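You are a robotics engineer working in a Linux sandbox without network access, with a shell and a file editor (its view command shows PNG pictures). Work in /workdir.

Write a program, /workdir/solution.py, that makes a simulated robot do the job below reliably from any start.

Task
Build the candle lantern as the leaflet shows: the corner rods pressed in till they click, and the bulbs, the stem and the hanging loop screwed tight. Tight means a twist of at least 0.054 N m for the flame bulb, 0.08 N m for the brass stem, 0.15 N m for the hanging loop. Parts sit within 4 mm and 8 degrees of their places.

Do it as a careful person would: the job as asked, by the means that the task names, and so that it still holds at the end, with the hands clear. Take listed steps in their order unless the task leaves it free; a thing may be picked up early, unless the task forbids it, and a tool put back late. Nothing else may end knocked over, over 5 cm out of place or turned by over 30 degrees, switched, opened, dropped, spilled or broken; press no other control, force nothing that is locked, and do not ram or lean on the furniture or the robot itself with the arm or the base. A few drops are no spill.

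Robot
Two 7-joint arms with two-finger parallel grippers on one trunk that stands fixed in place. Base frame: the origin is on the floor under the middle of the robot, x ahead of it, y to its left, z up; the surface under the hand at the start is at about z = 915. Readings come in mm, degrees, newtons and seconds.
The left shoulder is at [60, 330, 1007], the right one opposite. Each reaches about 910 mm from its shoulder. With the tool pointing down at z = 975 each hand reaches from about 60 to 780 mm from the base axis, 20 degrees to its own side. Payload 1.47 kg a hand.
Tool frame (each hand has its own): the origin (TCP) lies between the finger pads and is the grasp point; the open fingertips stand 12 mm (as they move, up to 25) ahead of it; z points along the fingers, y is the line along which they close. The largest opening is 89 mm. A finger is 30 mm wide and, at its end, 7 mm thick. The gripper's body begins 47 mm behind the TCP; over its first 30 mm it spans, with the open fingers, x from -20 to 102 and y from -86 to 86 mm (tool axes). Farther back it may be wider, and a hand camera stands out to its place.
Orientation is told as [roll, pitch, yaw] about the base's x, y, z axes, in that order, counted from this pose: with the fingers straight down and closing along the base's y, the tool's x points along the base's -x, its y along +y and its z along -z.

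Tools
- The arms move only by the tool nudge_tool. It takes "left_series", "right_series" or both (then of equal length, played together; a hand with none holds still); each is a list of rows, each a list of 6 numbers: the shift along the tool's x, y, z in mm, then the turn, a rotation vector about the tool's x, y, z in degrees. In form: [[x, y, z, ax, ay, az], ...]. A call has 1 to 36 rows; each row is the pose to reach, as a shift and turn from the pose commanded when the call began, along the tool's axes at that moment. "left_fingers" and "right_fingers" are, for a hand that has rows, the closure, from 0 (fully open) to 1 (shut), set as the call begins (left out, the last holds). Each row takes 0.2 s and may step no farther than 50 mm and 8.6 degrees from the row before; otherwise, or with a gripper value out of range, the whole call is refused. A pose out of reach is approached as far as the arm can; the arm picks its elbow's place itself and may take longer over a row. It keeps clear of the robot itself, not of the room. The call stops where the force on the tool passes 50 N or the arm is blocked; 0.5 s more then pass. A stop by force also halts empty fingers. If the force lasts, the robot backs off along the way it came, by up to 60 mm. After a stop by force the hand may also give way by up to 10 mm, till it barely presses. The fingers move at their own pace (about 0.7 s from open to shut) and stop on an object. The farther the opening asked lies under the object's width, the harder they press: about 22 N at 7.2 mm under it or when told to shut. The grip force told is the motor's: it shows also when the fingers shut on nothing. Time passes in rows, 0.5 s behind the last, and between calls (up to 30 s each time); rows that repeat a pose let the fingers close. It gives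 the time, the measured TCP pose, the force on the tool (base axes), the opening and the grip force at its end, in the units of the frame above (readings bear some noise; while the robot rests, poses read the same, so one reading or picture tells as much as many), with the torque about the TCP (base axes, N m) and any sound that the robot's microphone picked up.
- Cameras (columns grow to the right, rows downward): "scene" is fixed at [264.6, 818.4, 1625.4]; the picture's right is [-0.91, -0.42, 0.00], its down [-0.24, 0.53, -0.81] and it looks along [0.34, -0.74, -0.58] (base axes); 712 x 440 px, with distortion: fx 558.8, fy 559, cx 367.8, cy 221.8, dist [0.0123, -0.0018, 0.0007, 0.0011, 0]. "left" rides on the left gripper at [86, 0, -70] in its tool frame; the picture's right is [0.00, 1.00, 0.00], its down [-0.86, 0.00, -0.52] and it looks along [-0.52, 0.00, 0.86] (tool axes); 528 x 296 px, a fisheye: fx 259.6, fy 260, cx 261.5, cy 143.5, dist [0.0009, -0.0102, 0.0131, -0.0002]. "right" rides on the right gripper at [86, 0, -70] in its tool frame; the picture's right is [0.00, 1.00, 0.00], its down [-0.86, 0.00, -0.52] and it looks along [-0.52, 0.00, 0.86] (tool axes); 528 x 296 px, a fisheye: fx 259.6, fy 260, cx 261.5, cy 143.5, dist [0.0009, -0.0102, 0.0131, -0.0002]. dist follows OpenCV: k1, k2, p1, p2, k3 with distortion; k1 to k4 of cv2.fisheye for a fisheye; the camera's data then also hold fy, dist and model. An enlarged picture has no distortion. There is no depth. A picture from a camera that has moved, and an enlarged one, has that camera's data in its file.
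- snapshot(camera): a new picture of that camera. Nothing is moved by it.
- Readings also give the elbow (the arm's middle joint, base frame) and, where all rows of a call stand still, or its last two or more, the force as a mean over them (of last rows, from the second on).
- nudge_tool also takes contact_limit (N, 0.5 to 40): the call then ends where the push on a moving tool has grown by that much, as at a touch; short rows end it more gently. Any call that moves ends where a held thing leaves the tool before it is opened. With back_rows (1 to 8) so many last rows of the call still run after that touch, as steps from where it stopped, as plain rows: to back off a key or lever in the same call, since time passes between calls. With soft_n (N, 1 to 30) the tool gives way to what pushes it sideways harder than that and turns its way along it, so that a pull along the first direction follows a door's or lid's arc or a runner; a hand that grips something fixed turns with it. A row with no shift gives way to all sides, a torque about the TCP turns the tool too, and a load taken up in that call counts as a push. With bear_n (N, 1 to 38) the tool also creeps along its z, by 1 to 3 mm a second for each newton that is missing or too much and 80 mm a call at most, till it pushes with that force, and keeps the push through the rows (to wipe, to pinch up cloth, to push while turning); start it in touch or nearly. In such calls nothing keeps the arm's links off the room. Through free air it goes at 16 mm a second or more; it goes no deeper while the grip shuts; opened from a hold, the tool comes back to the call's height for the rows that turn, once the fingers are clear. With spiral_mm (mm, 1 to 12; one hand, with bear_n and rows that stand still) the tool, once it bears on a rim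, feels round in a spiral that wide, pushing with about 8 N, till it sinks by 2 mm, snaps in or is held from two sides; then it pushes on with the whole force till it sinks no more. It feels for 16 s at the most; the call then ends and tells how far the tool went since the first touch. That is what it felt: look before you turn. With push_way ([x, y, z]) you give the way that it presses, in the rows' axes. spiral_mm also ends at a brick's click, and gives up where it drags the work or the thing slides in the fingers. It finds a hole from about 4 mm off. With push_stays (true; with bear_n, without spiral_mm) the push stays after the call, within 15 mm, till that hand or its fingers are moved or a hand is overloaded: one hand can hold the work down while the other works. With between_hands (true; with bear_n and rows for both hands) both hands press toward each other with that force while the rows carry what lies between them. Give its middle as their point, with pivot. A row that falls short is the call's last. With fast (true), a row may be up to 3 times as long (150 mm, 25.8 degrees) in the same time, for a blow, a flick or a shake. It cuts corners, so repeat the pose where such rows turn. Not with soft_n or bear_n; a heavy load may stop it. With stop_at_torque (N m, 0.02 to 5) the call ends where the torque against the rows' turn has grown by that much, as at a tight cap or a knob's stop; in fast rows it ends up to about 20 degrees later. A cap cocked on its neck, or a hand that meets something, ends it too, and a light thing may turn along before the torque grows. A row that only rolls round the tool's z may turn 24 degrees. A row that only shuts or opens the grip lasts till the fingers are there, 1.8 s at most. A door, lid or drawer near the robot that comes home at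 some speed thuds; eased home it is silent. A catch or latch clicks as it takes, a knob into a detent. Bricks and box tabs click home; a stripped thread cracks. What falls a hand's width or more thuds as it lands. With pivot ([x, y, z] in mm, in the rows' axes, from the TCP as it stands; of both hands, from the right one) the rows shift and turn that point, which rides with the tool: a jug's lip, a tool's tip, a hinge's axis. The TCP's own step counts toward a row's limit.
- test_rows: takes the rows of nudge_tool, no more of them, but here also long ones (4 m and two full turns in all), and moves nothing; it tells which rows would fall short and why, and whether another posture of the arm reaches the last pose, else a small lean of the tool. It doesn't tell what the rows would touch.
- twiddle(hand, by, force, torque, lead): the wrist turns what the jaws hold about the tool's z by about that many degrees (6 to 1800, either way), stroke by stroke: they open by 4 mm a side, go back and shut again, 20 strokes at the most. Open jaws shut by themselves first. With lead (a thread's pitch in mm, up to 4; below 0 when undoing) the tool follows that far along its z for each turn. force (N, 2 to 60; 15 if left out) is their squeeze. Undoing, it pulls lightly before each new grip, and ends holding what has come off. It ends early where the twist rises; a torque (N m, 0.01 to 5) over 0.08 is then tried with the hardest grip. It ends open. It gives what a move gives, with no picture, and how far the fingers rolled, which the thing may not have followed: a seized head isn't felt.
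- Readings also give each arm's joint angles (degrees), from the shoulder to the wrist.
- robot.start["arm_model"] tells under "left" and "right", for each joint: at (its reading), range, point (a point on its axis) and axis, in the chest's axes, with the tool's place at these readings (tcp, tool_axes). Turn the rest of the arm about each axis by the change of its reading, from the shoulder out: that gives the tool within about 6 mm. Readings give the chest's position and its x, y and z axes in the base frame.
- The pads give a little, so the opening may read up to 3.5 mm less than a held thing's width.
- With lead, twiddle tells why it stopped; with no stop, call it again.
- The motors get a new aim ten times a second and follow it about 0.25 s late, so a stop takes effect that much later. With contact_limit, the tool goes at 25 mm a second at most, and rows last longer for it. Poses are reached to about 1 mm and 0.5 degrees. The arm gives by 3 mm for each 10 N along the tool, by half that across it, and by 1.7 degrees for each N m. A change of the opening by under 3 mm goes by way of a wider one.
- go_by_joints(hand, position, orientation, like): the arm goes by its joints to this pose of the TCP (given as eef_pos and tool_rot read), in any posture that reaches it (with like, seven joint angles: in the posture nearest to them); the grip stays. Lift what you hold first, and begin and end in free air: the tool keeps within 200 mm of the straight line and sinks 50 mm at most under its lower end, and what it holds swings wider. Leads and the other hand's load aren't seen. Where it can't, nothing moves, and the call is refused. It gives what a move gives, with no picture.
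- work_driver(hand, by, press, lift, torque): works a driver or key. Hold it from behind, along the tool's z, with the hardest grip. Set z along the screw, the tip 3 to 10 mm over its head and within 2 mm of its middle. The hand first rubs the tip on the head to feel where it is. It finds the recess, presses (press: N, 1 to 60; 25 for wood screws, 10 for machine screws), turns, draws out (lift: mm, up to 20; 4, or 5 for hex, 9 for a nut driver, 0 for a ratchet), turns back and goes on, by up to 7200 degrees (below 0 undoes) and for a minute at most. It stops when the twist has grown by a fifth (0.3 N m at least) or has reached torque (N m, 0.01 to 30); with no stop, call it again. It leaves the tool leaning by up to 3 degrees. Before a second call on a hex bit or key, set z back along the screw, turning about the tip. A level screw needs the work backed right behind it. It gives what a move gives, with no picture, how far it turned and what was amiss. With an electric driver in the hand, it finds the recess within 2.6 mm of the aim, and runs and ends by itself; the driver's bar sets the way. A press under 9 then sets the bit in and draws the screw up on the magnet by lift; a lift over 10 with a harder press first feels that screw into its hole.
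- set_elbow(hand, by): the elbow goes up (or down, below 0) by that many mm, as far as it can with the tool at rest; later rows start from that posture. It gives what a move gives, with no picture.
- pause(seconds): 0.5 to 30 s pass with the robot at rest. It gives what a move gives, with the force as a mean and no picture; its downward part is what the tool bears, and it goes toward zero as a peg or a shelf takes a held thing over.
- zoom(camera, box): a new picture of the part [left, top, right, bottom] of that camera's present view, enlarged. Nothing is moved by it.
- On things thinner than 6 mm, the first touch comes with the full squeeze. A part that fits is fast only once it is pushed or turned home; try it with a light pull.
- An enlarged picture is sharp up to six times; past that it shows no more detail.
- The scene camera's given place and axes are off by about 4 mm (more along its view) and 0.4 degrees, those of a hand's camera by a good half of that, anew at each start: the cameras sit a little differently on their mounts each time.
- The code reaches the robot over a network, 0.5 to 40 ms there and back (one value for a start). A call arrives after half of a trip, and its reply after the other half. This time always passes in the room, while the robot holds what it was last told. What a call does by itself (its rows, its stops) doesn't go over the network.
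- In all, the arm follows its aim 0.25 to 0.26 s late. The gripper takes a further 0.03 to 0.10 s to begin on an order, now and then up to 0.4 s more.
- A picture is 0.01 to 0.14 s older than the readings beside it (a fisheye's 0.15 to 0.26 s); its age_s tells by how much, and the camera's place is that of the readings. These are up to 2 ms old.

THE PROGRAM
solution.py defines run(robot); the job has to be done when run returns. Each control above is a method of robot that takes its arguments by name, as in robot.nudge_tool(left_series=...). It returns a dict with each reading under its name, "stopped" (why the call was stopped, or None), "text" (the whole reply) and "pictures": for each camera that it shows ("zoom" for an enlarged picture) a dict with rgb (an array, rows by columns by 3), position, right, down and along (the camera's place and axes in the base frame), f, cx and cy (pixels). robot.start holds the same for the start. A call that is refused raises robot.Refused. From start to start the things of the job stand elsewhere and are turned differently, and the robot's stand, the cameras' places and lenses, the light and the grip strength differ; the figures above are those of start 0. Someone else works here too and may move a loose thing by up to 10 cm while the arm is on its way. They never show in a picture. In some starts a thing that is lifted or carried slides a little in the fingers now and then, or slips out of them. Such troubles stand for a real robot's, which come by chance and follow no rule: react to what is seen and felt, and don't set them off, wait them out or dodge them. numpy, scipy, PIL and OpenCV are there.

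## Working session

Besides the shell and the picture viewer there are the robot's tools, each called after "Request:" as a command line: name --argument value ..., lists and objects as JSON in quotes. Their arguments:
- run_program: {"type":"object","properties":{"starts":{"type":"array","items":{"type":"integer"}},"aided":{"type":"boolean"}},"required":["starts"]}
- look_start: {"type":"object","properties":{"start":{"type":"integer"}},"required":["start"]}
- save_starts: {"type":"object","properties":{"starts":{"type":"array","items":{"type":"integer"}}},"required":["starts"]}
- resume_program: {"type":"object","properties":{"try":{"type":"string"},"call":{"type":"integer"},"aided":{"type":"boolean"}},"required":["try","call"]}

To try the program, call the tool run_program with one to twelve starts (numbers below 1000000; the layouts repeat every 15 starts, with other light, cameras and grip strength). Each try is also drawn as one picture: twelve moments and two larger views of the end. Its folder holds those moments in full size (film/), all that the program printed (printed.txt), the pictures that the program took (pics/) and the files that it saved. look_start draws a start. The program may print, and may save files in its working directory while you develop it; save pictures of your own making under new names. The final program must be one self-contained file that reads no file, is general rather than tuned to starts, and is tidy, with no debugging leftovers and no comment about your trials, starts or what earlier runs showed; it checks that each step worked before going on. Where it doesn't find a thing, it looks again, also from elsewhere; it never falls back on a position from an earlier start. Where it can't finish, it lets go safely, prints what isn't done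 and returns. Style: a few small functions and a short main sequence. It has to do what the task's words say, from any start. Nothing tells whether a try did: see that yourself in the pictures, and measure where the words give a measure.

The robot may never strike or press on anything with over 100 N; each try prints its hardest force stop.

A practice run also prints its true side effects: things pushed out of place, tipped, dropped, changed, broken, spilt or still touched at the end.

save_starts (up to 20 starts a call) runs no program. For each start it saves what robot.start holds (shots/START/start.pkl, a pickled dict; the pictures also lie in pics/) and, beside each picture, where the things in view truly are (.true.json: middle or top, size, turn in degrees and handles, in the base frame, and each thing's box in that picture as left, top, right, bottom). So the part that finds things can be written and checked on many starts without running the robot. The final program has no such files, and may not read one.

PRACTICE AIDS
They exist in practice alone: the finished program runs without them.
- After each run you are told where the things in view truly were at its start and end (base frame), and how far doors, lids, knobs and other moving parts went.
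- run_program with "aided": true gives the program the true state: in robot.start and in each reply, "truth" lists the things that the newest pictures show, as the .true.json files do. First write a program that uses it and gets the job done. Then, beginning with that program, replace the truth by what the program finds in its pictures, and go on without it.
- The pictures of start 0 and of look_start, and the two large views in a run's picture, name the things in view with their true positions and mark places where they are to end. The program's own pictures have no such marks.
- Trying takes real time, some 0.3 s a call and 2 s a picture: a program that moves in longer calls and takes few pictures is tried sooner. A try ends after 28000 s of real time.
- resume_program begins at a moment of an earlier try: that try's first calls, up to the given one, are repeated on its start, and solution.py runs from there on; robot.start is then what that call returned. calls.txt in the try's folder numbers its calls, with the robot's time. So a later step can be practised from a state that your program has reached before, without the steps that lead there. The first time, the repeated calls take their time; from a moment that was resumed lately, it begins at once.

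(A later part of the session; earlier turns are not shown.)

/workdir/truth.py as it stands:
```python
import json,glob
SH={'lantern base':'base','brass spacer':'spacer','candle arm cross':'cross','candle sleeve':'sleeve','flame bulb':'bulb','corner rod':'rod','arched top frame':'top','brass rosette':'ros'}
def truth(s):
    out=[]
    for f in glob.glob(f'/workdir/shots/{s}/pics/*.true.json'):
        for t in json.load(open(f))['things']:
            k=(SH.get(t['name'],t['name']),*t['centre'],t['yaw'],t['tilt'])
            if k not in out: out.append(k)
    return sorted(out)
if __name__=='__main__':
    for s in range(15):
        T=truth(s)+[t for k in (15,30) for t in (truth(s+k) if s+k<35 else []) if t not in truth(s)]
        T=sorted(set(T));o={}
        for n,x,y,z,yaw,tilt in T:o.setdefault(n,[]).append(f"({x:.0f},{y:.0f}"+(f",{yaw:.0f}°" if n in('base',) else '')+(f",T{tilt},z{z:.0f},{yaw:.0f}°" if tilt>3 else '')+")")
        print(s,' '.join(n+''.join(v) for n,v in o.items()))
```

```bash
cd /workdir && cat src/g_bench.py src/i_steps.py
```

```text
# ---------------------------------------------------------------- the bench

SMALL_PARTS = [SPACER, *[SLEEVE] * 4, *[BULB] * 4, ROSETTE, LOOP]
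SURVEY = {"left": ((410, 50, 125), (690, 50, 125), (690, 360, 125), (410, 360, 100), (410, 360, -100), (690, 360, -125)),
          "right": ((410, -260, -100), (690, -260, -125), (690, 50, -125), (410, 50, -125), (410, -260, 100), (690, -260, 125))}


class Bench:
    """The robot and what is known of the table: fixtures, loose parts and the lantern as far as it is built."""

    def __init__(self, robot):
        self.robot, self.reading = robot, dict(robot.start)
        self.fixtures, self.loose, self.lantern = [], [], []
        self.hands = [Hand(self, "left"), Hand(self, "right")]

    @property
    def things(self):
        return self.fixtures + self.loose + self.lantern

    def besides(self, *things):
        return [thing for thing in self.things if thing not in things]

    def built(self, shape):
        return [thing for thing in self.lantern if thing.shape is shape]

    def call(self, name, **arguments):
        reply = getattr(self.robot, name)(**arguments)
        self.reading.update(reply)
        trace(self, name, arguments, reply)  #DBG
        return reply

    def use(self, hand):
        """Clears the table's room for one hand."""
        for other in self.hands:
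            if other is not hand:
                other.park()
        return hand

    def survey(self):
        """Pictures of the whole table, each place from several sides."""
        pictures = []
        for hand in self.hands:
            self.use(hand)
            pictures += [hand.view((x, y, TABLE + 10), 220, winding, 0, 440, 89) for x, y, winding in SURVEY[hand.side]]
        return pictures


def search(bench, thing):
    """Finds a thing that is not where it was, first round that place and then on the whole table; tells whether it did."""
    def find(pictures, area, least):
        if thing.shape in (BASE, CROSS, TOP):
            return [find_large(thing.shape, pictures, others, area)]
        return find_small([thing.shape], pictures, others, area, least) or [None]

    place, others = np.r_[thing.middle[:2], TABLE + 10], [other for other in bench.besides(thing) if other.root is not thing]
    hand = bench.use(min(bench.hands, key=lambda hand: norm(hand.shoulder - place)))
    near = [hand.view(place, 140 + thing.shape.radius, winding, 0, 380, 89) for winding in (110, 0, -110)]
    found = find(near, place[:2, None] + (-130, 130), 1.1)[0] or find(bench.survey(), AREA, 0.85)[0]
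    if found:
        thing.pose = max((found.pose @ spin(z=turn) for turn in range(0, 360, thing.shape.period or 360)), key=lambda pose: pose[:3, 0] @ thing.pose[:3, 0])
    return bool(found)


def calibrate(hand, thing):
    """Measures how the hand's camera sits on its mount."""
    hand.bench.use(hand)
    pictures = [hand.view(thing.middle, thing.shape.radius + 10, winding, tilt, distance, 89, aside)
                for winding, tilt, distance, aside in ((100, 0, 240, 0), (40, 25, 280, -70), (0, 10, 190, 0), (-50, -5, 290, 70), (-100, 15, 220, 0))]
    mount, pose, share = solve_mount(thing.shape, thing.pose, pictures)
    log("mount", hand.side, twist(mount), pose, round(share, 2))  #DBG
    if share > 0.5:
        hand.mount, hand.table, thing.pose = mount, pose[2, 3], frame((*pose[:2, 3], TABLE), (0, 0, bearing(pose[:3, 0])))
    return share > 0.5


def find_large_things(bench, pictures):
    """Finds the leaflet, the racks and the large parts; tells whether all were found."""
    wide = [bench.use(hand).view((830, 130, TABLE + 90), 420, winding, -15, 520, 89) for hand, winding in zip(bench.hands[::-1], (-140, 140))]
    found = [find_large(LEAFLET, wide, [], ((680, 940), (-150, 450)), 8, 30)]
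    for shape, within in ((BASE, 180), (FULL_RACK, 40), (CROSS, 180), (TOP, 180), (BULB_RACK, 40)):
        found.append(find_large(shape, pictures, [thing for thing in found if thing], within=within))
    if None in found[:5]:
        return False
    leaflet, base, rack, cross, top, bulb_rack = found
    fence = Thing(FENCE, shift(0, max(cross.middle[1], top.middle[1]) + 170, TABLE))
    bench.fixtures = [leaflet, fence, Thing(ROD_RACK, rack.pose), *[bulb_rack] * bool(bulb_rack)]
    bench.loose = [cross, top, *[Thing(shape, rack.pose @ hole) for shape, hole in zip([ROD] * 4 + [STEM], ROD_HOLES)]]
    bench.lantern = [base]
    return True


def take_stock(bench):
    """Finds everything on the table and calibrates both cameras."""
    for _ in range(2):
        pictures = bench.survey()
        if find_large_things(bench, pictures):
            break
    else:
        raise Trouble("the large parts were not found")
    base, seen = bench.lantern[0], Thing(BASE, bench.lantern[0].pose)
    for hand in bench.hands[::-1]:
        if not (calibrate(hand, base) or any(search(bench, thing) and calibrate(hand, thing) for thing in (base, bench.loose[1], base))):
            raise Trouble(f"the {hand.side} camera could not be calibrated")
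    for picture in pictures:
        picture.pose = picture.given @ picture.hand.mount
    for thing in bench.besides(base)[2:]:
        thing.pose = confirm(thing.shape, thing.pose, pictures, bench.besides(thing), (4, 4, 0, 0, 0, 2))[0]
    bench.loose += find_small(SMALL_PARTS, pictures, [seen, *bench.besides(base)])


# ---------------------------------------------------------------- the steps

def site_cost(bench, pose):
    """How far a place for the base is from where the arms work best."""
    left, right = (norm((pose[:3, 3] - hand.shoulder)[:2]) for hand in bench.hands)
    return 3 * max(min(left, right) - 520, 0) + max(right - 560, 0) + 0.5 * max(left - 560, 0)


def best_site(bench, base):
    """A free place on the table for the base, as handy as can be."""
    relief, rim = Relief(bench.besides(base)), BASE.cloud[BASE.cloud[:, 2] < 9] + (0, 0, 2)
    sites = [shift(x, y, TABLE) for x, y in itertools.product(range(390, 640, 5), range(-200, 400, 5))]
    for site in sorted(sites, key=lambda site: site_cost(bench, site) + 0.1 * norm((site - base.pose)[:2, 3])):
        for turn in sorted(range(-45, 45, 9), key=abs):
            pose = site @ spin(z=bearing(base.pose[:3, 0]) + turn)
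            points = carry(pose, rim)
            if points[:, 0].min() > 310 and relief.layers[4][relief.cells(points)].max() < TABLE:
                return pose
    return base.pose


def place_base(bench):
    """Sets the base where an upright hand can reach the top of the finished lantern."""
    base = bench.lantern[0]
    site = best_site(bench, base)
    log("site", base.pose, site, site_cost(bench, base.pose), site_cost(bench, site))  #DBG
    if min(norm((base.pose[:3, 3] - hand.shoulder)[:2]) for hand in bench.hands) < 530 or site is base.pose:
        return
    _, hand, heading, tilt = plan(bench, base, None, site, 60)
    take(hand, base, heading, tilt)
    relief = Relief(bench.things)
    goal = max(seat_poses(BASE, shift(z=hand.table - TABLE) @ site, hand.load.pose), key=lambda pose: ease(hand, pose, 30, relief, 60))
    hand.travel(shift(z=30) @ goal)
    check_load(hand)
    hand.slide(shift(z=-8) @ goal, 4, contact_limit=12)
    log("base down", hand.pose @ hand.load.pose, hand.read("ft_force"))  #DBG
    base.pose, hand.load = site, None
    bench.lantern.append(base)
    hand.grip(30)
    back_off(hand)
    if not locate(hand, base):
        raise Trouble("the base is not where it was put", base)
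```

```bash
cd /workdir && cat src/h_pick.py
```

```text
# ---------------------------------------------------------------- taking and placing

@dataclass
class Grasp:
    """How a part is held: its width, the height on it where the pads close, how far the fingertips reach past that,
    the lowest height that they may reach, and the room to each side of the open fingers."""
    width: float
    waist: float
    depth: float
    floor: float = 2.0
    room: float = 8.0


GRASPS = {BASE: Grasp(12, 40, 14), SPACER: Grasp(29, 15, 10), CROSS: Grasp(26, 25, 7, 18, 4.5), SLEEVE: Grasp(22, 32, 12),
          BULB: Grasp(23.5, 26, 9), ROD: Grasp(12, 116, 16), STEM: Grasp(14, 132, 10), TOP: Grasp(28, 57, 4, 53),
          ROSETTE: Grasp(35, 5, 4, 1.5), LOOP: Grasp(6, 33, 11, room=10)}


def grasp_pose(thing, heading, tilt):
    """The tool pose that holds a thing; heading and tilt are counted in the thing's own frame."""
    grasp, tip = GRASPS[thing.shape], fingertip(GRASPS[thing.shape].width)
    pose = thing.pose @ aimed((0, 0, grasp.waist), heading, tilt)
    pose = pose @ shift(np.clip(20 * pose[2, 0], -8, 8), 0, grasp.depth - tip)
    lowest = carry(pose, [(-15.5, 0, tip), (15.5, 0, tip)])[:, 2].min()
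    floor = carry(thing.pose, thing.shape.cloud)[:, 2].min() + (grasp.floor if lean(thing.pose) < 30 else 2)
    return shift(z=max(floor - lowest, 0)) @ pose


def ways_to_hold(thing):
    """The headings and tilts in which the fingers may close on a thing."""
    if lean(thing.pose) < 30:
        return itertools.product(range(0, 360, thing.shape.period or 15), (0, 6, -6, 12, -12, 20, -20, 28, -28, 36, -36, 45))
    upward = bearing(thing.pose[2, :2])
    return [(upward + turn, sign * tilt) for turn, sign in ((0, -1), (180, 1)) for tilt in (40, 50, 60, 75, 90)]


def ease(hand, pose, opening, relief, lift, own=None):
    """How comfortably a hand works at a pose: mostly the gap that it keeps. Below zero it cannot."""
    slack, (_, _, winding) = hand.slack(shift(z=lift) @ pose), hand.bearings(pose)
    if min(slack, hand.slack(pose)) < 6 or abs(winding) > 155 or pose[2, 2] > 0.05:
        return -1.0
    points = hand.bulk(pose, opening)
    ahead = carry(inv(pose), points)[:, 2] > fingertip(opening) - 30
    gap = min(relief.gap(points), 16) if own is None else min(relief.gap(points), own.gap(points[~ahead]) + 4, 16)
    return gap if gap < 0 else 2 + gap + min(slack, 40) / 20 - abs(winding) / 100


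def seat_poses(shape, seat, grip):
    """The tool poses that put a held shape on a seat, in each turn that fits."""
    return [seat @ spin(z=turn) @ inv(grip) for turn in range(0, 360, shape.period or 15)]


def plan(bench, thing, host, seat, lift):
    """The best way to take a thing to a seat: (merit, hand, heading, tilt)."""
    grasp = GRASPS[thing.shape]
    around, own = Relief(bench.besides(thing)), Relief([thing])
    beside, under = Relief(bench.besides(thing, host)), Relief([host] if host else [])
    options, placing = [(-1.0, None, 0, 0)], {}
    for hand, (heading, tilt) in itertools.product(bench.hands, ways_to_hold(thing)):
        pose = grasp_pose(thing, heading, tilt)
        taking = ease(hand, pose, grasp.width + 2 * grasp.room, around, 45, own)
        if taking > 0:
            if (hand, tilt) not in placing:
                placing[hand, tilt] = max(ease(hand, goal, grasp.width + 10, beside, lift, under)
                                          for goal in seat_poses(thing.shape, seat, inv(pose) @ thing.pose))
            if placing[hand, tilt] > 0:
                merit = 40 - 100 / (2 + taking) - 60 / (2 + placing[hand, tilt]) - abs(tilt) / 6 - 2 * bool(tilt)
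                options.append((max(merit, 0.1), hand, heading, tilt))
    return max(options, key=lambda option: option[0])


def locate(hand, thing, reach=12.0):
    """Measures a thing's pose anew from where the hand is; tells whether the thing is there."""
    others = [other for other in hand.bench.besides(thing) if norm(other.middle - thing.middle) < 250]
    picture = hand.look(thing.middle, thing.shape.radius + reach + 5)
    pose, _ = pin_down(thing.shape, shift(z=hand.table - TABLE) @ thing.pose, picture, reach, others)
    tipping = 1.5 if thing.shape in (ROD, STEM) else 0
    pose, share = fit(thing.shape, pose, [picture], (3, 3, 0.7 if lean(pose) < 30 else 3, tipping, tipping, 3), others=others)
    log("locate", thing.shape.name, pose, round(share, 2), pose[:2, 3] - thing.pose[:2, 3], show=(picture, [(thing.shape, pose)]))  #DBG
    if share > 0.45:
        thing.pose = pose
    return share > 0.45


def take(hand, thing, heading, tilt):
    """Looks at a loose thing from close by, grips it and lifts it."""
    bench, grasp = hand.bench, GRASPS[thing.shape]
    opening, planned = grasp.width + 2 * grasp.room, grasp_pose(thing, heading, tilt)
    above = carry(thing.pose, thing.shape.cloud)[:, 2].max() - carry(planned, (0, 0, fingertip(opening)))[2] + 15.5 * abs(planned[2, 0]) + 6
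    bench.use(hand).travel(hand.leaned(shift(z=above + 25) @ planned), max(opening, 60))
    if not locate(hand, thing):
        raise Trouble(f"the {thing.shape.name} is not where it was", thing)
    if not thing.shape.period:
        heading = bearing(thing.pose[:3, :3].T @ planned[:3, :3] @ spin(y=-tilt)[:3, 0])
    goal = grasp_pose(thing, heading, tilt)
    hand.slide(hand.leaned(shift(z=above) @ goal, 4), opening=opening)
    hand.settle(shift(z=min(above, 45)) @ goal)
    if hand.slide(goal, 5, contact_limit=5) and hand.pose[2, 3] - goal[2, 3] > 4:
        hand.slide(shift(z=above) @ goal)
        raise Trouble(f"the fingers met something beside the {thing.shape.name}")
    hand.settle(shift(z=max(hand.pose[2, 3] - goal[2, 3] - 0.5, 0)) @ goal, 2)
    hand.grip(max(grasp.width - 10, 0))
    grip = inv(hand.pose) @ thing.pose
    log("took", thing.shape.name, hand.side, round(tilt), "o", hand.opening, "g", hand.read("grip_force"), grip[:3, 3])  #DBG
    if abs(hand.opening - grasp.width) > 4:
        hand.grip(opening)
        hand.slide(shift(z=above) @ goal)
        raise Trouble(f"the fingers did not close on the {thing.shape.name}")
    grip[1, 3] -= carry(grip, (0, 0, grasp.waist))[1]
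    hand.load = Thing(thing.shape, grip)
    (bench.lantern if thing.shape is BASE else bench.loose).remove(thing)
    hand.slide(hand.leaned(shift(z=45) @ hand.aim, 4), 12)


def check_load(hand):
    if hand.read("grip_force") < 5 or hand.opening < GRASPS[hand.load.shape].width - 5:
        raise Trouble(f"the {hand.load.shape.name} slipped out of the fingers")


def measure_load(hand, picture):
    """Finds how the held thing sits in the fingers now."""
    shape, axes = hand.load.shape, hand.pose[:3, :3]
    held = hand.pose @ hand.load.pose
    waist = carry(held, (0, 0, GRASPS[shape].waist))
    pose = snap(shape, [held], picture, axes.T[1:2], 3, 0.5)
    pose, share = fit(shape, pose, [picture], (1, 1, 0.7, 0.7, 1, 0.7), axes, waist)
    if share < 0.7:
        swung = [moved(pose, np.r_[0, 0, 0, angle * axes[:, 1]], waist) for angle in np.arange(-12, 12.1, 1.5)]
        slid = fit(shape, snap(shape, swung, picture, axes.T[::2], 10, 1), [picture], (4, 1, 4, 0.7, 4, 0.7), axes, waist)
        log(" slid?", round(share, 2), round(slid[1], 2), np.r_[axes.T @ (carry(slid[0], (0, 0, GRASPS[shape].waist)) - waist), axes.T @ twist(slid[0] @ inv(held))[3:]])  #DBG
        pose, share = slid if slid[1] > share + 0.15 else (pose, share)
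    log("load", shape.name, np.r_[axes.T @ (carry(pose, (0, 0, GRASPS[shape].waist)) - waist), axes.T @ twist(pose @ inv(held))[3:]], round(share, 2), show=(picture, [(shape, pose)]))  #DBG
    hand.load.pose = inv(hand.pose) @ pose


def ensemble(host, things):
    """One shape for a host with the parts that sit on it."""
    parts = [solid.at(thing.seat) for thing in things if thing.host is host for solid in thing.shape.solids]
    return Shape(host.shape.name, host.shape.solids + parts, host.shape.period)


def locate_host(hand, host, point, pictures=()):
    """Measures the pose of the lantern's base or cross anew, from a picture round a point."""
    sight = ensemble(host, hand.bench.lantern)
    others = [thing for thing in hand.bench.lantern if host not in (thing, thing.host)]
    others += [(hand.load.shape, hand.pose @ hand.load.pose)] if hand.load else []
    picture = hand.look(point, host.shape.radius * 0.85)
    pose, _ = pin_down(sight, host.pose, picture, 7, others)
    pose, share = fit(sight, pose, [picture, *pictures], (3, 3, 1.5, 0.3, 0.3, 2), others=others)
    log("host", sight.name, pose, round(share, 2), twist(inv(host.pose) @ pose), show=(picture, [(sight, pose)], others))  #DBG
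    if share < 0.4:
        raise Trouble(f"the {host.shape.name} is not where it was", host.root)
    host.pose = pose


def line_up(hand, host, seat, entry):
    """Carries the held thing over its seat on the host, looks at both, and gives the tool pose that seats it."""
    bench, shape = hand.bench, hand.load.shape
    beside, under = Relief(bench.besides(host)), Relief([host])
    goal = max(seat_poses(shape, host.pose @ seat, hand.load.pose), key=lambda pose: ease(hand, pose, hand.opening + 10, beside, entry + 8, under))
    seat = inv(host.pose) @ goal @ hand.load.pose
    check_load(hand)
    hand.travel(hand.leaned(shift(z=entry + 22) @ goal, 4))
    check_load(hand)
    picture = hand.look(carry(hand.pose @ hand.load.pose, shape.middle), shape.radius + 12)
    measure_load(hand, picture)
    locate_host(hand, host, carry(host.pose @ seat, (0, 0, entry)), [picture])
    target = host.pose @ seat
    if not shape.period:
        target = target @ spin(z=bearing((inv(target) @ hand.pose @ hand.load.pose)[:3, 0]))
    return target @ inv(hand.load.pose)


def insert(hand, goal, entry, force=10.0):
    """Lowers the held thing onto its seat, feeling for the way in; tells whether it got there."""
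    def short():
        return hand.pose[2, 3] - goal[2, 3]

    down = (-goal[2, :3]).tolist()
    hand.settle(shift(z=entry + 3) @ goal, 5)
    log("entry", (hand.pose - goal)[:3, 3])  #DBG
    hand.slide(shift(z=-3) @ goal, 5, contact_limit=5)
    log(" down", (hand.pose - goal)[:3, 3], hand.read("ft_force"))  #DBG
    for _ in range(3):
        if (before := short()) < 2:
            break
        hand.follow([hand.aim] * min(int(before / 3) + 5, 36), bear_n=force, soft_n=2, push_way=down)
        log(" bear", (hand.pose - goal)[:3, 3], hand.read("ft_force"))  #DBG
        if short() > max(before - 3, entry - 5, 2):
            hand.follow([hand.aim] * 3, bear_n=force, spiral_mm=4, push_way=down)
            log(" spiral", (hand.pose - goal)[:3, 3], hand.read("ft_force"))  #DBG
            break
    return short() < 2


def let_go(hand, host, seat):
    """Opens the fingers, counts the thing they held as built in, and draws the hand back."""
    thing = Thing(hand.load.shape, host.pose @ seat, host)
    hand.bench.lantern.append(thing)
    hand.load = None
    hand.grip(GRASPS[thing.shape].width + 10)
    back_off(hand)
    return thing


def back_off(hand):
    hand.slide(hand.leaned(shift(z=50) @ hand.aim, 4), 20)
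```

```bash
cd /workdir && cat x1.py dbg.py build.py dev.py
```

```text
def put(bench,shape,host,seat,entry,force=10):
    hand=None
    for attempt in range(4):
        try:
            if not (hand and hand.load):
                things=[t for t in bench.loose if t.shape is shape]
                (merit,hand,heading,tilt),thing=max(((plan(bench,t,host,host.pose@seat,entry+8),t) for t in things),key=lambda x:x[0][0])
                log('plan',shape.name,merit,hand and hand.side,heading,tilt)
                take(hand,thing,heading,tilt)
            goal=line_up(hand,host,seat,entry)
            ok=insert(hand,goal,entry,force);log('inserted',ok,shift(z=915)@inv(host.pose)@hand.pose@hand.load.pose)
            return hand,goal
        except Trouble as e:
            log('TROUBLE',e)
            if hand.load:
                if hand.read('grip_force')>5: raise
                thing.pose=shift(*hand.pose[:2,3],915);hand.load=None;hand.grip(60);hand.slide(shift(z=30)@hand.aim);bench.loose.append(thing);search(bench,thing)
            elif e.missing: search(bench,e.missing)
def check(hand,thing):
    pic=hand.look(thing.middle,thing.shape.radius+30);oth=hand.bench.besides(thing)
    p,sh=fit(thing.shape,thing.pose,[pic],(3,3,3,2,2,3),others=oth);log('check',thing.shape.name,twist(inv(thing.pose)@p),sh,show=(pic,[(thing.shape,p)],oth))
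def upright(hand,point,opening,heading=None):
    h2=max(hand.bench.hands,key=lambda h:min(h.slack(aimed(point,0)),60)+10*(h is hand));hand=hand.bench.use(h2)
    g=aimed(point,bearing(point-hand.shoulder) if heading is None else heading);hand.travel(hand.leaned(shift(z=65)@g,4),opening)
    return hand,g
def twiddle(hand,**k):
    for i in range(3):
        r=hand.bench.call('twiddle',hand=hand.side,**k);hand.aim=hand.pose;log('tw',hand.pose,hand.read('ft_force'))
        if 'stopped:' in r['text'] or k['by']<500:break
def sides(hand,base):
    for w in (-70,60):
        pic=hand.view(carry(base.pose,(0,0,170)),110,w,-25,260,89);log('side',show=(pic,[tuple(t) for t in hand.bench.lantern],hand.bench.lantern))
def run(robot):
    try: experiment(robot)
    except Exception as e:
        import traceback;log('CRASH',traceback.format_exc());print(repr(e)[:150])
def experiment(robot):
    bench=Bench(robot);start=int(os.getcwd().split('start')[-1])
    take_stock(bench);base=bench.lantern[0]
    place_base(bench)
    hand,g=put(bench,SPACER,base,shift(z=9),62);let_go(hand,base,shift(z=9))
    hand,g=put(bench,CROSS,base,shift(z=31),40);cross=let_go(hand,base,shift(z=31))
    for c in CORNERS:
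        hand,g=put(bench,ROD,base,c@shift(z=15.5),15.5,13)
        hand.follow([hand.aim]*5,bear_n=13,push_way=(-g[2,:3]).tolist());log('press',shift(z=915)@inv(base.pose)@hand.pose@hand.load.pose,hand.read('ft_force'))
        t=let_go(hand,base,c@shift(z=15.5))
    hand,g=put(bench,STEM,base,shift(z=66),5);t=let_go(hand,base,shift(z=66));check(hand,t)
    hand,g=upright(hand,carry(t.pose,(0,0,147)),34)
    locate_host(hand,base,carry(t.pose,(0,0,140)));check(hand,t)
    g[:3,3]=carry(t.pose,(0,0,147));hand.settle(hand.leaned(shift(z=60)@g,4));hand.slide(shift(z=30)@g,10);hand.slide(g,5,contact_limit=5);hand.settle(g)
    twiddle(hand,by=1440,force=20,torque=0.16,lead=1.5)
    if start%2:
        for tq in (.25,.35): log('torque',tq);twiddle(hand,by=60,force=20,torque=tq,lead=1.5)
    t.pose=base.pose@shift(z=60);back_off(hand);check(hand,t)
    sides(hand,base)
    hand,g=put(bench,TOP,base,shift(z=166.5),38);top=let_go(hand,base,shift(z=166.5));check(hand,top)
    hand,g=put(bench,ROSETTE,base,shift(z=226.5),18);t=let_go(hand,base,shift(z=226.5));check(hand,t)
    sides(hand,base)
    hand,g=put(bench,LOOP,base,shift(z=240),5)
    t=let_go(hand,base,inv(base.pose)@hand.pose@hand.load.pose);check(hand,t)
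    p=carry(t.pose,(0,0,46));hd=bearing(t.pose[:3,0])
    hand,g=upright(hand,p,40);az=bearing(p-hand.shoulder);hd=az+wrap(hd-az-70,180)+70;g=aimed(p,hd)
    hand.travel(hand.leaned(shift(z=45)@g,4),50);hand.slide(g,5,contact_limit=5);hand.settle(g)
    for k in range(7):
        hand.grip(0);log('grip',hand.opening,hand.read('ft_force'),hand.bearings(hand.pose)[2])
        tq=(.2,.3)[start%2];a=hand.aim
        stop=hand.follow([a@spin(z=10.*(i+1)) for i in range(18)],bear_n=3,stop_at_torque=tq)
        log('loop turn',stop,twist(inv(a)@hand.pose),hand.read('ft_force'),hand.read('moment'))
        if stop:break
        hand.grip(50);up=hand.aim
        hand.follow([up@spin(z=-20.*(i+1)) for i in range(9)]+[up@spin(z=-180)])
    hand.grip(50);back_off(hand);sides(hand,base)
import os,time,pickle
import numpy as np,cv2
STATE={'n':0,'t':0,'bench':None}
def fmt(v):
    if isinstance(v,np.ndarray) and v.ndim==0: v=float(v)
    if isinstance(v,np.ndarray) and v.shape==(4,4):
        return f"<{v[0,3]:.1f},{v[1,3]:.1f},{v[2,3]-915:.1f} y{np.degrees(np.arctan2(v[1,0],v[0,0])):.1f} l{np.degrees(np.arccos(np.clip(v[2,2],-1,1))):.1f}>"
    if isinstance(v,(np.ndarray,list,tuple)): return '['+' '.join(fmt(x) for x in v)+']'
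    if isinstance(v,(float,np.floating)): return f'{v:.2f}'.rstrip('0').rstrip('.') if abs(v)<10 else f'{v:.1f}'.rstrip('0').rstrip('.')
    return str(v)
def log(*a,show=None):
    open('log.txt','a').write(f"{STATE['n']} {STATE['t']:.0f}s "+' '.join(fmt(x) for x in a)+'\n')
    if show:
        pic=show[0];im=pic.image.clip(0,255).astype(np.uint8)
        for (sh,po),col in zip(show[1],[(0,255,0),(255,0,255),(0,200,255)]*9):
            P,_=sh.outline(po,pic.eye,300+int(3*sh.radius));P=P[pic.shows(P,[o for o in (show[2] if len(show)>2 else []) if tuple(o)[0] is not sh])]
            for u in pic.project(P): cv2.circle(im,tuple((u*16).astype(int)),8,col,-1,cv2.LINE_AA,4)
        cv2.imwrite(f"o{STATE['n']:03d}_{a[0].strip()}.jpg",im[...,::-1])
def trace(bench,name,args,r):
    STATE['n']+=1;STATE['t']=bench.reading['time'];STATE['bench']=bench
    x=' | '.join(l for l in r['text'].split('\n') if not l.startswith(('left_','right_','chest','time','left joints','right joints','stops so far')) and l.strip())
    x=x.replace("the force on the tool changed by as much as was asked; the commanded pose now lies on the row's line, as far along as the tool got",'touch')
    s=args.get('hand') or args.get('camera') or ('left' if 'left_series' in args else 'right')
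    R=bench.reading
    if s in('left','right'):
        open('trace.txt','a').write(f"{STATE['n']} {R['time']} {name} {s} rows={len(args.get(s+'_series',[]))} {({k:v for k,v in args.items() if 'series' not in k})} p={R[s+'_eef_pos']} r={R[s+'_tool_rot']} F={R[s+'_ft_force']} M={R[s+'_moment']} o={R[s+'_opening']} g={R[s+'_grip_force']} J={R[s+'_joint angles']} {x if name!='zoom' else ''}\n")
    if name!='zoom' and x and not x.endswith('touch'): log('   !',name,x[:260])
    if name=='zoom':
        h=[h for h in bench.hands if h.side==s]
        if h: pickle.dump((STATE['n'],s,h[0].pose,h[0].opening,h[0].mount,r.get('truth'),h[0].load and (h[0].load.shape.name,h[0].load.pose),[(t.shape.name,t.pose) for t in bench.things]),open('zooms.pkl','ab'))
import glob,sys,re
final=len(sys.argv)>1 and sys.argv[1]=='final'
s=''.join(open(f).read() for f in sorted(glob.glob('/workdir/src/*.py')))
if final: s=''.join(l for l in s.splitlines(True) if '#DBG' not in l)
else:
    s=s.replace('inv, norm = ',"import sys;sys.path.insert(0,'/workdir')\nfrom dbg import log,trace,os\ninv, norm = ",1)
    if len(sys.argv)>1: s+=open(sys.argv[1]).read()
open('/workdir/solution.py','w').write(s)
import glob,json,time,pickle,sys,os
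def log(*a,**k):
    import dbg;print(" ".join(dbg.fmt(x) for x in a))
for _f in sorted(glob.glob('/workdir/src/*.py')): exec(compile(open(_f).read(),_f,'exec'))
from PIL import Image
np.set_printoptions(precision=2,suppress=True,linewidth=170)
def load(f,corr=np.eye(4)):
    d=json.load(open(f[:-4]+'.json'));d['rgb']=np.array(Image.open(f).convert('RGB'));p=Picture(d,corr);p.rgb=d['rgb'];p.name=f;return p
def zooms(run): return [load(f) for f in sorted(glob.glob(f'/workdir/runs/{run}*/pics/*zoom.png'))]
def overlay(pic,items,s=1.0,n=500,others=()):
    im=cv2.resize(getattr(pic,'rgb',pic.image.astype(np.uint8)),None,fx=s,fy=s,interpolation=cv2.INTER_CUBIC)
    for sh,po in items:
        P,_=sh.outline(po,pic.eye,n);P=P[pic.shows(P,others)]
        for u in (pic.project(P)+.5)*s-.5: cv2.circle(im,tuple((u*16).astype(int)),8,(0,255,0),-1,cv2.LINE_AA,4)
    return im
def sheet(ims,out='/workdir/v/a.png',cols=3):
    h=max(i.shape[0] for i in ims);w=max(i.shape[1] for i in ims)
    ims=[np.pad(i,((0,h-i.shape[0]),(0,w-i.shape[1]),(0,0))) for i in ims]
    while len(ims)%cols:ims.append(ims[0]*0)
    Image.fromarray(np.vstack([np.hstack(ims[i:i+cols]) for i in range(0,len(ims),cols)])).save(out)
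def side(pc,o,w,h,s):
    d=np.array(o[:2])-pc.eye[:2];d/=np.linalg.norm(d);e=np.array([d[1],-d[0],0])
    u,z=np.meshgrid(np.arange(-w*s,w*s)/s,np.arange(h[1]*s,h[0]*s,-1)/s)
    P=np.array([o[0],o[1],915])+u[...,None]*e+z[...,None]*[0,0,1]
    g=pc.project(P).astype(np.float32);im=cv2.remap(pc.rgb,g[...,0],g[...,1],cv2.INTER_CUBIC)
    st=5 if s>4 else 20
    for k in range(h[0],h[1]):
        if k%st==0: cv2.line(im,(0,int((h[1]-k)*s)),(im.shape[1],int((h[1]-k)*s)),(0,160,255),1);cv2.putText(im,str(k),(2,int((h[1]-k)*s)-2),0,.4,(255,0,0))
    for k in range(-w,w):
        if k%st==0: cv2.line(im,(int((k+w)*s),0),(int((k+w)*s),im.shape[0]),(0,160,255),1)
    return im
def ray(pc,u): return pc.pose[:3,:3]@np.append((np.asarray(u,float)-pc.centre)/pc.focal,1)
def onz(pc,u,z):
    d=ray(pc,u);return pc.eye+d*(z-pc.eye[2])/d[2]
def tri(obs):
    M=np.zeros((3,3));b=np.zeros(3)
    for pc,u in obs:
        d=unit(ray(pc,u));m=np.eye(3)-np.outer(d,d);M+=m;b+=m@pc.eye
    return np.linalg.solve(M,b)
def Z(run):
    f=open(f'/workdir/runs/{run}/zooms.pkl','rb');o=[]
    while 1:
        try:o.append(pickle.load(f))
        except EOFError:return o
SHAPES={s.name:s for s in (BASE,SPACER,CROSS,SLEEVE,BULB,ROD,STEM,TOP,ROSETTE,LOOP,ROD_RACK,BULB_RACK,LEAFLET)}
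def true_near(tr,name,p):
    c=[t for t in tr or [] if name.split()[-1] in t['name']]
    return min(c,key=lambda t:norm(np.array(t['centre'])-p)) if c else None
```

```bash
cd /workdir && python3 truth.py | cut -c1-420; ls runs | tail -20; ls start0 start0/pics; cat runs/019_start4/log.txt | tail -90 | cut -c1-260
```

```text
0 base(600,50,-171°) bulb(389,66,T96,z934,35°)(413,-68)(469,49)(491,-214) cross(676,362) rod(596,-131)(601,-180)(606,-230) ros(385,61) sleeve(324,-123)(344,124)(534,-293)(754,-149) spacer(586,245) top(440,296)
1 base(616,57,82°)(616,58,82°) bulb(338,-276)(390,-67)(489,-325)(507,-263)(508,-262) cross(662,321) rod(695,-223)(696,-173)(697,-124)(698,-123) ros(480,30) sleeve(391,33)(471,-57)(487,-128)(581,-360)(581,-359) spacer(494,198) top(432,357)(433,357)
2 base(519,131,-144°) bulb(326,167)(330,-93)(369,8)(502,-170) cross(662,366) rod(625,-181)(635,-132)(646,-83) ros(686,168) sleeve(355,-178)(667,17)(758,-232)(770,-67) spacer(744,132) top(464,378)
3 base(654,-26,67°) bulb(336,-364,T96,z926,-79°)(368,-162)(501,-369)(501,-368)(513,-264) cross(664,307) rod(592,-305)(592,-255)(592,-205) ros(518,-83) sleeve(331,-244)(331,-243)(403,-69)(403,-68)(520,-183)(698,-260) spacer(506,0)(506,1) top(455,290)
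4 base(522,114,168°) bulb(305,97)(324,-113)(529,-105)(713,78) cross(614,398) rod(630,-153)(630,-103)(631,-53) ros(332,218) sleeve(346,-27)(371,95)(482,259)(754,-180) spacer(604,253) top(420,412)
5 base(530,119,-89°) bulb(328,-6)(385,251)(418,14)(532,-224) cross(670,373) rod(599,-36)(607,-85)(615,-135) ros(362,188) sleeve(328,-197)(390,-265)(482,-118)(704,42) spacer(669,151) top(501,368)
6 base(542,40,-89°) bulb(296,62)(478,184,T96,z926,97°)(535,-88)(582,-289) cross(631,358) rod(651,-151)(652,-251)(652,-201) ros(397,156) sleeve(509,-197)(582,-79)(583,-204)(753,-11) spacer(693,-36) top(436,288)
7 base(622,30,-80°) bulb(340,-149)(354,-47)(544,-97)(721,-260) cross(681,252) rod(640,-225)(640,-175)(640,-125) ros(453,140) sleeve(423,-11)(457,-360)(492,-132)(540,-357) spacer(343,177) top(450,349)
8 base(624,222,85°) bulb(345,150)(503,13)(504,-71)(697,-78) cross(657,496) rod(611,-87)(613,-37)(614,13) ros(350,230) sleeve(298,109)(330,-148)(485,-174)(767,-1) spacer(403,149) top(441,512)
9 base(579,-24,-102°) bulb(495,-362)(497,122)(562,-238)(742,39) cross(666,260) rod(669,-264)(678,-214)(688,-165) ros(358,-84) sleeve(342,-400)(350,-245)(430,-110)(551,-327) spacer(662,141) top(451,268)
10 base(625,37,-73°) bulb(382,43)(473,53)(550,-288)(809,-131) cross(712,309) rod(622,-157)(625,-207)(628,-257) ros(768,63) sleeve(454,-44)(493,-363)(540,-129)(790,-2) spacer(533,184) top(530,344)
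11 base(455,135,80°) bulb(326,-89)(332,-205)(514,-91)(682,212) cross(661,357) rod(627,-110)(642,-62)(658,-15) ros(744,128) sleeve(347,4)(475,-255)(499,6)(578,102) spacer(671,159) top(471,398)
12 base(514,94,-102°) bulb(333,-36)(333,-35)(512,-127)(513,-323)(521,-181) cross(659,378)(659,379) rod(623,-144)(623,-143)(625,-94)(625,-93)(626,-44) ros(539,229) sleeve(344,143)(344,144)(355,-264)(518,-258)(732,88) spacer(603,231) top(405,339)
13 base(521,26,-91°) bulb(335,-219)(502,-260)(546,-184)(799,-123) cross(617,262) rod(635,-208)(635,-158)(635,-108) ros(667,9) sleeve(451,-352)(515,-142)(521,-360)(749,-125) spacer(360,22) top(421,209)
14 base(550,71,-92°) bulb(433,142)(521,-193)(521,-192)(572,-138)(726,-148) cross(676,231)(676,232) rod(643,-219)(644,-169)(645,-119)(646,-119) ros(325,-145) sleeve(385,17)(424,-72)(424,-72)(543,-252)(671,54)(671,55) spacer(711,120) top(415,332)(416,332)
017_start11
017_start12
017_start2
017_start5
018_start11
018_start12
018_start17
018_start19
018_start2
018_start26
018_start4
018_start5
019_start0
019_start11
019_start12
019_start2
019_start3
019_start4
019_start5
019_start9
start0:
pics

start0/pics:
000_left.json
000_left.png
000_right.json
000_right.png
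000_scene.json
000_scene.png
189 308s press <67.1,-66.1,15.0 y29.7 l0.4> [-0.7 -3.3 12.7]
191 312s plan stem 27.3 right 120 -12
192 316s   elbow right [1.6 23.3 18 55.5 -19 99.2 -105.9] [221.7 -308 1256.9] <628.3,-252.9,250.8 y120.3 l168.0>
193 316s    ! set_elbow right hand out of reach, approached as far as the arm can: row 1
193 316s      -> right [1.6 23.3 17.9 55.5 -19.1 99.2 -105.8] [221.7 -308 1256.9] <628.3,-252.6,251.0 y120.2 l167.9>
194 316s locate stem <630.8,-254.7,7.6 y9.4 l0.9> 0.84 [2.41 -1.94]
200 324s took stem right -12 o 14.2 g 26.6 [32.5 -0.87 143.9]
203 333s load stem [-1.21 1.43 0.25 -0.05 1.15 0.03] 0.91
204 333s host base <520.3,114.5,-2.2 y-12.2 l0.2> 0.69 [-0.71 -0.61 -1.37 0.15 0.29 -0.04]
206 335s entry [0.01 0.11 7.07]
207 336s  down [0.81 1.01 0.17] [3 3.5 -0.9]
207 336s inserted True <1.3,2.1,66.2 y150.5 l0.5>
210 339s check stem [-0.24 -2.57 0.15 -1.82 0.28 -0.52] 0.91
211 343s   elbow right [29.1 -34.9 -30 89.8 -19.6 120 23.7] [-42 -416.2 1273.6] <290.1,-478.4,345.3 y-29.9 l179.7>
212 344s    ! set_elbow right hand out of reach, approached as far as the arm can: row 1
212 344s      -> right [1.9 -28.4 -18.6 90.9 -10.2 116.1 10.7] [-37.5 -353.5 1290.1] <291.0,-477.7,344.8 y-29.8 l179.6>
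213 347s   elbow left [7.8 14.5 22.8 62.5 -5.9 104.2 3.7] [175.6 291.7 1278.9] <521.8,114.4,274.3 y-24.9 l179.8>
214 348s    ! set_elbow left hand out of reach, approached as far as the arm can: row 1
214 348s      -> left [7.8 14.5 22.8 62.6 -5.9 104.2 3.7] [177.8 294.1 1279.9] <521.8,114.8,274.4 y-24.8 l179.8>
215 348s host base <522.5,115.1,-1.9 y-11.4 l0.3> 0.8 [2.1 1.01 0.31 0.2 0.06 0.86]
216 348s check stem [1.3 -0.31 -4.65 -0.25 -1.75 0.05] 0.83
224 414s    ! twiddle fingers rolled: 1060.0 | strokes: 7
224 414s tw <523.0,114.0,207.3 y174.4 l179.8> [1.1 -0.6 0]
225 468s    ! twiddle fingers rolled: 440.0 | strokes: 6 | stopped: the twist at the wrist rose to the torque asked for
225 468s tw <522.5,114.0,206.1 y-50.9 l179.7> [-1.1 -0.1 -0.4]
227 469s check stem [0.12 -0.66 -0.91 -0.43 -0.52 0.24] 0.81
228 471s   elbow left [34.6 22.9 22.1 50.4 -33.8 112.9 -48.1] [175.1 223.8 1258.7] <487.8,20.0,292.0 y-89.3 l156.2>
229 472s    ! set_elbow left hand out of reach, approached as far as the arm can: row 1
229 472s      -> left [34.6 22.9 22.1 50.4 -33.7 112.9 -48.1] [176.5 223.3 1258.2] <488.0,20.2,291.8 y-89.3 l156.2>
230 472s side
232 476s side
232 476s plan top frame 31.9 left 0 0
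234 479s locate top frame <420.7,412.1,-0.9 y40.3 l0.0> 0.63 [0.49 -0.4]
237 483s took top frame left 0 o 28.1 g 26.9 [-0.47 0.97 78.1]
239 488s   elbow left [15.6 20.1 15.2 48.4 -5.9 112.3 16.3] [200.7 277.2 1262.3] <525.1,115.5,302.1 y-11.4 l179.6>
240 488s    ! set_elbow left hand out of reach, approached as far as the arm can: row 1
240 488s      -> left [15.6 20.1 15.2 48.4 -5.9 112.3 16.3] [200.7 277.2 1262.3] <525.1,115.6,302.4 y-11.3 l179.6>
241 488s  slid? 0.48 0.71 [-0.63 -0.49 3.25 0.28 0.04 0.33]
241 488s load top frame [-0.63 -0.49 3.25 0.28 0.04 0.33] 0.71
242 488s host base <522.6,114.8,-2.0 y-11.4 l0.3> 0.77 [0.09 -0.24 -0.08 -0.07 0.03 -0.02]
246 493s entry [-0.48 0.15 41.2]
247 495s  down [-0.18 -1.05 0.98] [-0.2 0.5 -2.8]
247 495s inserted True <-0.4,-1.2,167.5 y0.0 l0.3>
250 498s check top frame [0.03 -0.47 1.7 0.22 -0.3 -0.16] 0.76
250 498s plan rosette 30.3 left 345 0
252 501s locate rosette <332.9,218.2,-0.4 y-0.5 l0.0> 0.92 [-0.46 -0.36]
259 507s took rosette left 0 o 33.2 g 27.8 [0.26 -0.48 26.2]
261 512s   elbow left [15.1 17.9 14.5 53.7 -4.5 108.8 1.4] [191.5 279.8 1268.3] <526.3,113.8,292.1 y-26.0 l179.9>
262 512s    ! set_elbow left hand out of reach, approached as far as the arm can: row 1
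262 512s      -> left [15.1 17.9 14.5 53.8 -4.5 108.8 1.4] [191.5 279.8 1268.3] <526.2,113.9,292.1 y-26.0 l179.9>
263 512s load rosette [-0.05 -0.62 0.05 0.24 0.62 -0.02] 0.86
264 512s host base <522.6,114.9,-1.5 y-11.5 l0.3> 0.71 [0.06 0.04 0.5 0.2 -0.01 -0.11]
269 517s entry [-1.52 0.41 20.8]
270 519s  down [-0.82 0.01 0.54] [-0.2 -0.1 0]
270 519s inserted True <-0.7,-0.2,227.0 y0.1 l0.3>
273 521s check rosette [-0.9 -0.51 2.55 -0.27 -0.17 -0.27] 0.84
274 524s   elbow left [35.3 24.2 22.6 48.5 -34.7 114.2 -48.8] [183.2 218.4 1253.7] <486.9,16.6,291.1 y-90.1 l156.0>
275 525s    ! set_elbow left hand out of reach, approached as far as the arm can: row 1
275 525s      -> left [35.3 24.3 22.6 48.3 -34.7 114.3 -48.8] [183.2 218.4 1253.7] <487.0,16.7,291.8 y-90.0 l156.1>
276 525s side
278 529s side
278 529s plan loop 26 left 0 12
280 532s locate loop <740.4,186.2,-0.9 y48.6 l0.0> 0.75 [0.21 -0.34]
286 538s took loop left 12 o 6.6 g 28.1 [-11.4 -0.75 45.5]
289 542s load loop [-0.51 -0.61 0 0.24 -0.33 0.32] 0.89
290 542s host base <523.1,114.7,-1.6 y-11.4 l0.3> 0.69 [0.49 -0.12 -0.09 -0.09 0 0.11]
292 545s entry [0.28 -0 7.83]
293 547s  down [-1.12 -0.7 3.83] [-0.3 0.3 0.4]
294 548s  bear [-0.92 0.3 -1.57] [0.7 1.9 9.1]
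294 548s inserted True <-1.0,0.2,238.4 y0.3 l0.1>
297 551s check loop [-0.31 0.44 1.06 -0.36 0.3 -0.41] 0.8
303 559s grip 6.5 [-0.1 0 -0.2] 13.5
304 563s loop turn None [-0.78 -0.03 0.54 -0.11 0.04 -179.7] [-3.3 0.3 4.6] [0 0.08 0.05]
307 568s grip 6.6 [-0.8 0 -0.3] 13.6
308 573s loop turn None [-0.38 0.3 0.92 -0.06 -0.1 -179.8] [-1.1 0 3.2] [-0.02 0 0]
311 578s grip 6.2 [-0.1 -0.6 -0.2] 13.6
312 582s loop turn None [-0.41 0.14 0.69 -0.08 -0.02 -179.9] [0.6 0 3.1] [-0.01 0 0.03]
315 587s grip 6.3 [0.6 -0.1 -0.1] 13.7
316 591s loop turn None [-0.49 -0.13 0.84 -0.15 -0.02 -179.9] [0.8 -0.7 2.6] [0.03 -0.01 0.04]
319 596s grip 6.5 [0.6 -0.1 1] 13.8
320 600s loop turn None [0.45 -0.07 0.26 -0.13 0.1 -179.9] [0.6 0.6 3.1] [0.01 0.01 0.03]
323 605s grip 6.1 [0.4 2.3 1.4] 13.9
324 610s loop turn None [-0.3 -0.16 0.13 0.06 0.19 -179.8] [0 1.9 3.7] [0.03 0.04 0.02]
327 615s grip 6.3 [0.2 0.8 3.4] 14
328 619s loop turn None [0.27 -0.16 0.01 0.16 -0.02 -179.8] [0 0.3 1.8] [-0.03 0 0.04]
333 628s   elbow left [37.8 24.3 18.2 47.8 -33 113.7 -49.2] [180.7 216.8 1254.4] <488.6,16.4,291.9 y-89.5 l156.0>
334 629s    ! set_elbow left hand out of reach, approached as far as the arm can: row 1
334 629s      -> left [37.8 24.3 18.2 47.9 -33 113.7 -49.2] [180.7 216.8 1254.4] <488.8,16.6,291.9 y-89.4 l156.0>
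335 629s side
337 633s side
```

View /workdir/start0/pics/000_scene.png

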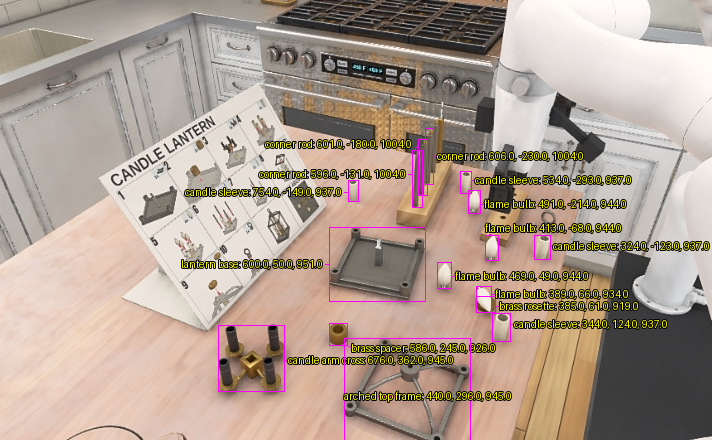

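```bash
cd /workdir && git status 2>/dev/null | head -3; ls runs | cut -d_ -f1 | uniq -c | tr '\n' ' '; echo; grep -v elbow runs/018_start4/log.txt | grep -v -e '->' | cut -c1-230 | sed -n 1,140p
```

```text
      1 001       1 003       1 004       1 005       3 007       1 008       1 009       1 010       1 011       1 012       1 013       1 014       1 015      12 016       4 017       8 018       8 019 
31 61s large leaflet 0.59 0.7 <806.1,200.1,0.0 y2.9 l0.0>
31 61s large base 0.57 0.78 <521.5,118.2,0.0 y-11.9 l0.0>
31 61s large full rod rack 0.54 0.87 <629.0,-151.8,0.0 y-0.5 l0.0>
31 61s large cross 0.5 0.71 <613.2,401.7,0.0 y1.7 l0.0>
31 61s large top frame 0.55 0.63 <419.6,415.4,0.0 y39.8 l0.0>
31 61s large bulb rack 0.67 0.75 <419.0,-113.7,0.0 y0.3 l0.0>
42 106s mount right [0.57 -0.46 -0.67 0.44 -0.18 0.52] <521.0,114.6,-0.2 y-12.4 l0.2> 0.93
53 123s mount left [-0.95 -1.3 2.26 -0.45 0.09 -0.07] <523.0,114.6,-3.2 y-11.7 l0.1> 0.88
53 123s small [[spacer 1.64 605 254 0] [rosette 1.64 334 219 0] [loop 1.53 740 187 0] [bulb 1.48 324 -111 0] [sleeve 1.47 482 260 0] [bulb 1.4 529 -105 0] [sleeve 1.38 347 -26 0] [sleeve 1.36 372 96 0] [bulb 1.36 306 98 0] [bulb 1
53 123s plan spacer 32.3 left 345 0
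55 151s locate spacer <604.1,253.5,-3.3 y6.0 l0.0> 0.97 [-0.94 -0.73]
61 157s took spacer left 0 o 28.1 g 23.6 [-0.54 -1.12 30.5]
64 160s load spacer [0.6 -0.25 -0.65 0.1 -0.72 0.01] 0.96
65 160s host base <522.8,113.8,-2.6 y-11.9 l0.1> 0.73 [-0.03 -0.88 -2.58 0.09 0.1 -0.2]
67 162s entry [-0.58 0.48 65.4]
68 165s  down [1.12 -0.02 0.26] [-0.2 0.3 0.3]
68 165s inserted True <1.0,0.3,9.3 y15.4 l0.2>
71 168s check spacer [-0.14 0.06 0.57 -0.01 0.35 0.2] 0.97
71 168s plan cross 28.9 left 0 0
73 170s locate cross <615.2,397.5,-2.7 y1.8 l0.0> 0.8 [0.63 -1.46]
79 178s took cross left 0 o 25.8 g 25.7 [-0 -0.31 44.4]
82 181s load cross [0.59 -0.34 0.59 0.32 0.6 -0.01] 0.75
83 181s host base <523.0,114.4,-3.4 y-11.8 l0.0> 0.74 [0.07 0.65 -0.79 -0.09 -0.09 0.07]
84 183s entry [-0.78 0 43.3]
85 185s  down [0.92 -0.9 0.17] [-0.5 -0.2 -1.7]
85 185s inserted True <1.0,-0.8,31.2 y-0.2 l0.1>
88 188s check cross [-0.61 -0.56 1.39 0.29 -0.16 -0.24] 0.78
88 188s plan sleeve 30 left 315 0
90 192s locate sleeve <345.6,-26.6,-2.2 y-5.0 l0.0> 0.9 [-1.4 -0.91]
95 198s took sleeve left 0 o 21.5 g 22.7 [0.25 0.41 44.4]
98 202s load sleeve [1 -0.28 -0.08 0.15 -0.08 -0.06] 0.96
99 202s host cross <523.9,114.1,28.1 y-12.2 l0.1> 0.7 [0.95 -0.1 0.49 0.04 -0.09 -0.37]
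102 204s entry [-0.01 -0.38 47.7]
103 207s  down [-0.51 -1.68 -0.23] [-0.2 0.5 1.4]
103 207s inserted True <46.0,-1.9,14.8 y30.5 l0.2>
106 210s check sleeve [0.61 -1.7 1.64 -0.45 -1.36 0.58] 0.54
106 210s plan sleeve 30 left 345 0
108 214s locate sleeve <482.0,259.6,-2.5 y2.3 l0.0> 0.87 [-0.41 -0.15]
113 219s took sleeve left 0 o 21.8 g 22.8 [0.11 -0.58 44.5]
116 222s load sleeve [0.42 -0.24 0.01 0.22 -0.17 0.06] 0.97
117 222s host cross <522.1,114.1,26.6 y-13.3 l0.3> 0.79 [-1.72 -0.37 -1.54 0.28 0.18 -1.15]
119 224s entry [-0.65 -0.09 48.1]
120 227s  down [1.45 -0.19 1.53] [-0.5 0.6 1.1]
120 227s inserted True <1.5,46.3,16.5 y0.9 l0.3>
123 229s check sleeve [-0.04 -2.24 -0.14 -5.08 1.53 0.13] 0.79
123 229s plan bulb 31.2 left 255 0
125 235s locate bulb <530.0,-103.9,-3.4 y3.2 l0.0> 0.89 [0.86 0.57]
129 241s took bulb left 0 o 23.5 g 27.4 [-0.45 -0.07 41.3]
132 247s load bulb [0.52 -0.24 0.19 0.83 1.19 -0.09] 0.85
133 247s host cross <522.3,114.0,27.9 y-13.9 l0.2> 0.58 [0.15 -0.06 1.34 -0.18 -0.25 -0.62]
136 249s entry [-0.68 0.03 7.79]
137 250s  down [-0.18 0.83 -0.91] [1.2 0 2.6]
137 250s inserted True <45.7,0.6,54.7 y90.9 l0.2>
140 253s check bulb [0.55 1.33 0.3 -0.05 -0.4 -0.04] 0.93
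148 326s    ! twiddle fingers rolled: 884.0 | strokes: 8 | stopped: the twist at the wrist rose to the torque asked for
148 326s tw <566.8,101.7,117.6 y-25.9 l179.8> [0.5 0 -0.2]
150 327s check bulb [1.03 0.62 1.37 -0.06 -0.36 0.39] 0.99
150 327s plan bulb 30.4 left 315 0
152 331s locate bulb <305.6,97.4,-3.1 y-3.6 l0.0> 0.89 [-0.79 -0.66]
157 338s took bulb left 0 o 23.3 g 27.7 [-0.5 0.21 42.5]
160 341s load bulb [-0.36 -0.19 0.24 1.19 1.13 -0.1] 0.8
161 341s host cross <523.1,114.2,28.2 y-13.5 l0.2> 0.78 [0.74 0.38 0.34 0.08 0.1 0.45]
163 343s entry [0.32 0.53 8.52]
164 345s  down [-1.08 0.23 -0.98] [0.3 0.7 0.5]
164 345s inserted True <-1.1,45.9,54.6 y29.6 l0.1>
167 347s check bulb [0.08 0.71 -0.71 -0.72 0.45 -1.06] 0.81
172 417s    ! twiddle fingers rolled: 875.0 | strokes: 8 | stopped: the twist at the wrist rose to the torque asked for
172 417s tw <532.3,159.1,121.3 y-18.9 l179.8> [0.7 -0.9 0.9]
174 418s check bulb [0.49 1.9 0.78 0.28 0.07 0.81] 0.9
178 423s torque 0.1
179 434s    ! twiddle fingers rolled: 2.0 | strokes: 2 | stopped: the twist at the wrist rose to the torque asked for
179 434s tw <533.9,158.8,118.9 y-31.0 l179.8> [1.1 0.3 -0.2]
179 434s torque 0.15
180 445s    ! twiddle fingers rolled: 2.0 | strokes: 2 | stopped: the twist at the wrist rose to the torque asked for
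180 445s tw <534.7,158.1,119.3 y-37.6 l179.8> [-0.5 0 0]
180 445s torque 0.2
181 456s    ! twiddle fingers rolled: 2.0 | strokes: 2 | stopped: the twist at the wrist rose to the torque asked for
181 456s tw <535.9,157.2,119.6 y-46.6 l179.6> [0.3 -0.5 -0.9]
181 456s torque 0.3
182 468s    ! twiddle fingers rolled: 8.0 | strokes: 2 | stopped: the twist at the wrist rose to the torque asked for
182 468s tw <536.7,157.3,119.9 y-60.1 l179.4> [-0.5 -0.1 0.5]
182 468s torque 0.45
183 497s    ! twiddle fingers rolled: 110.0 | strokes: 5 | stopped: it turns too hard, or the strokes slip, at about 0.35 N m
183 497s tw <535.9,157.7,119.6 y-59.9 l179.1> [-0.6 0.4 0]
185 498s check bulb [-0.26 -2.31 1.34 0.28 0.16 0.44] 0.92
```

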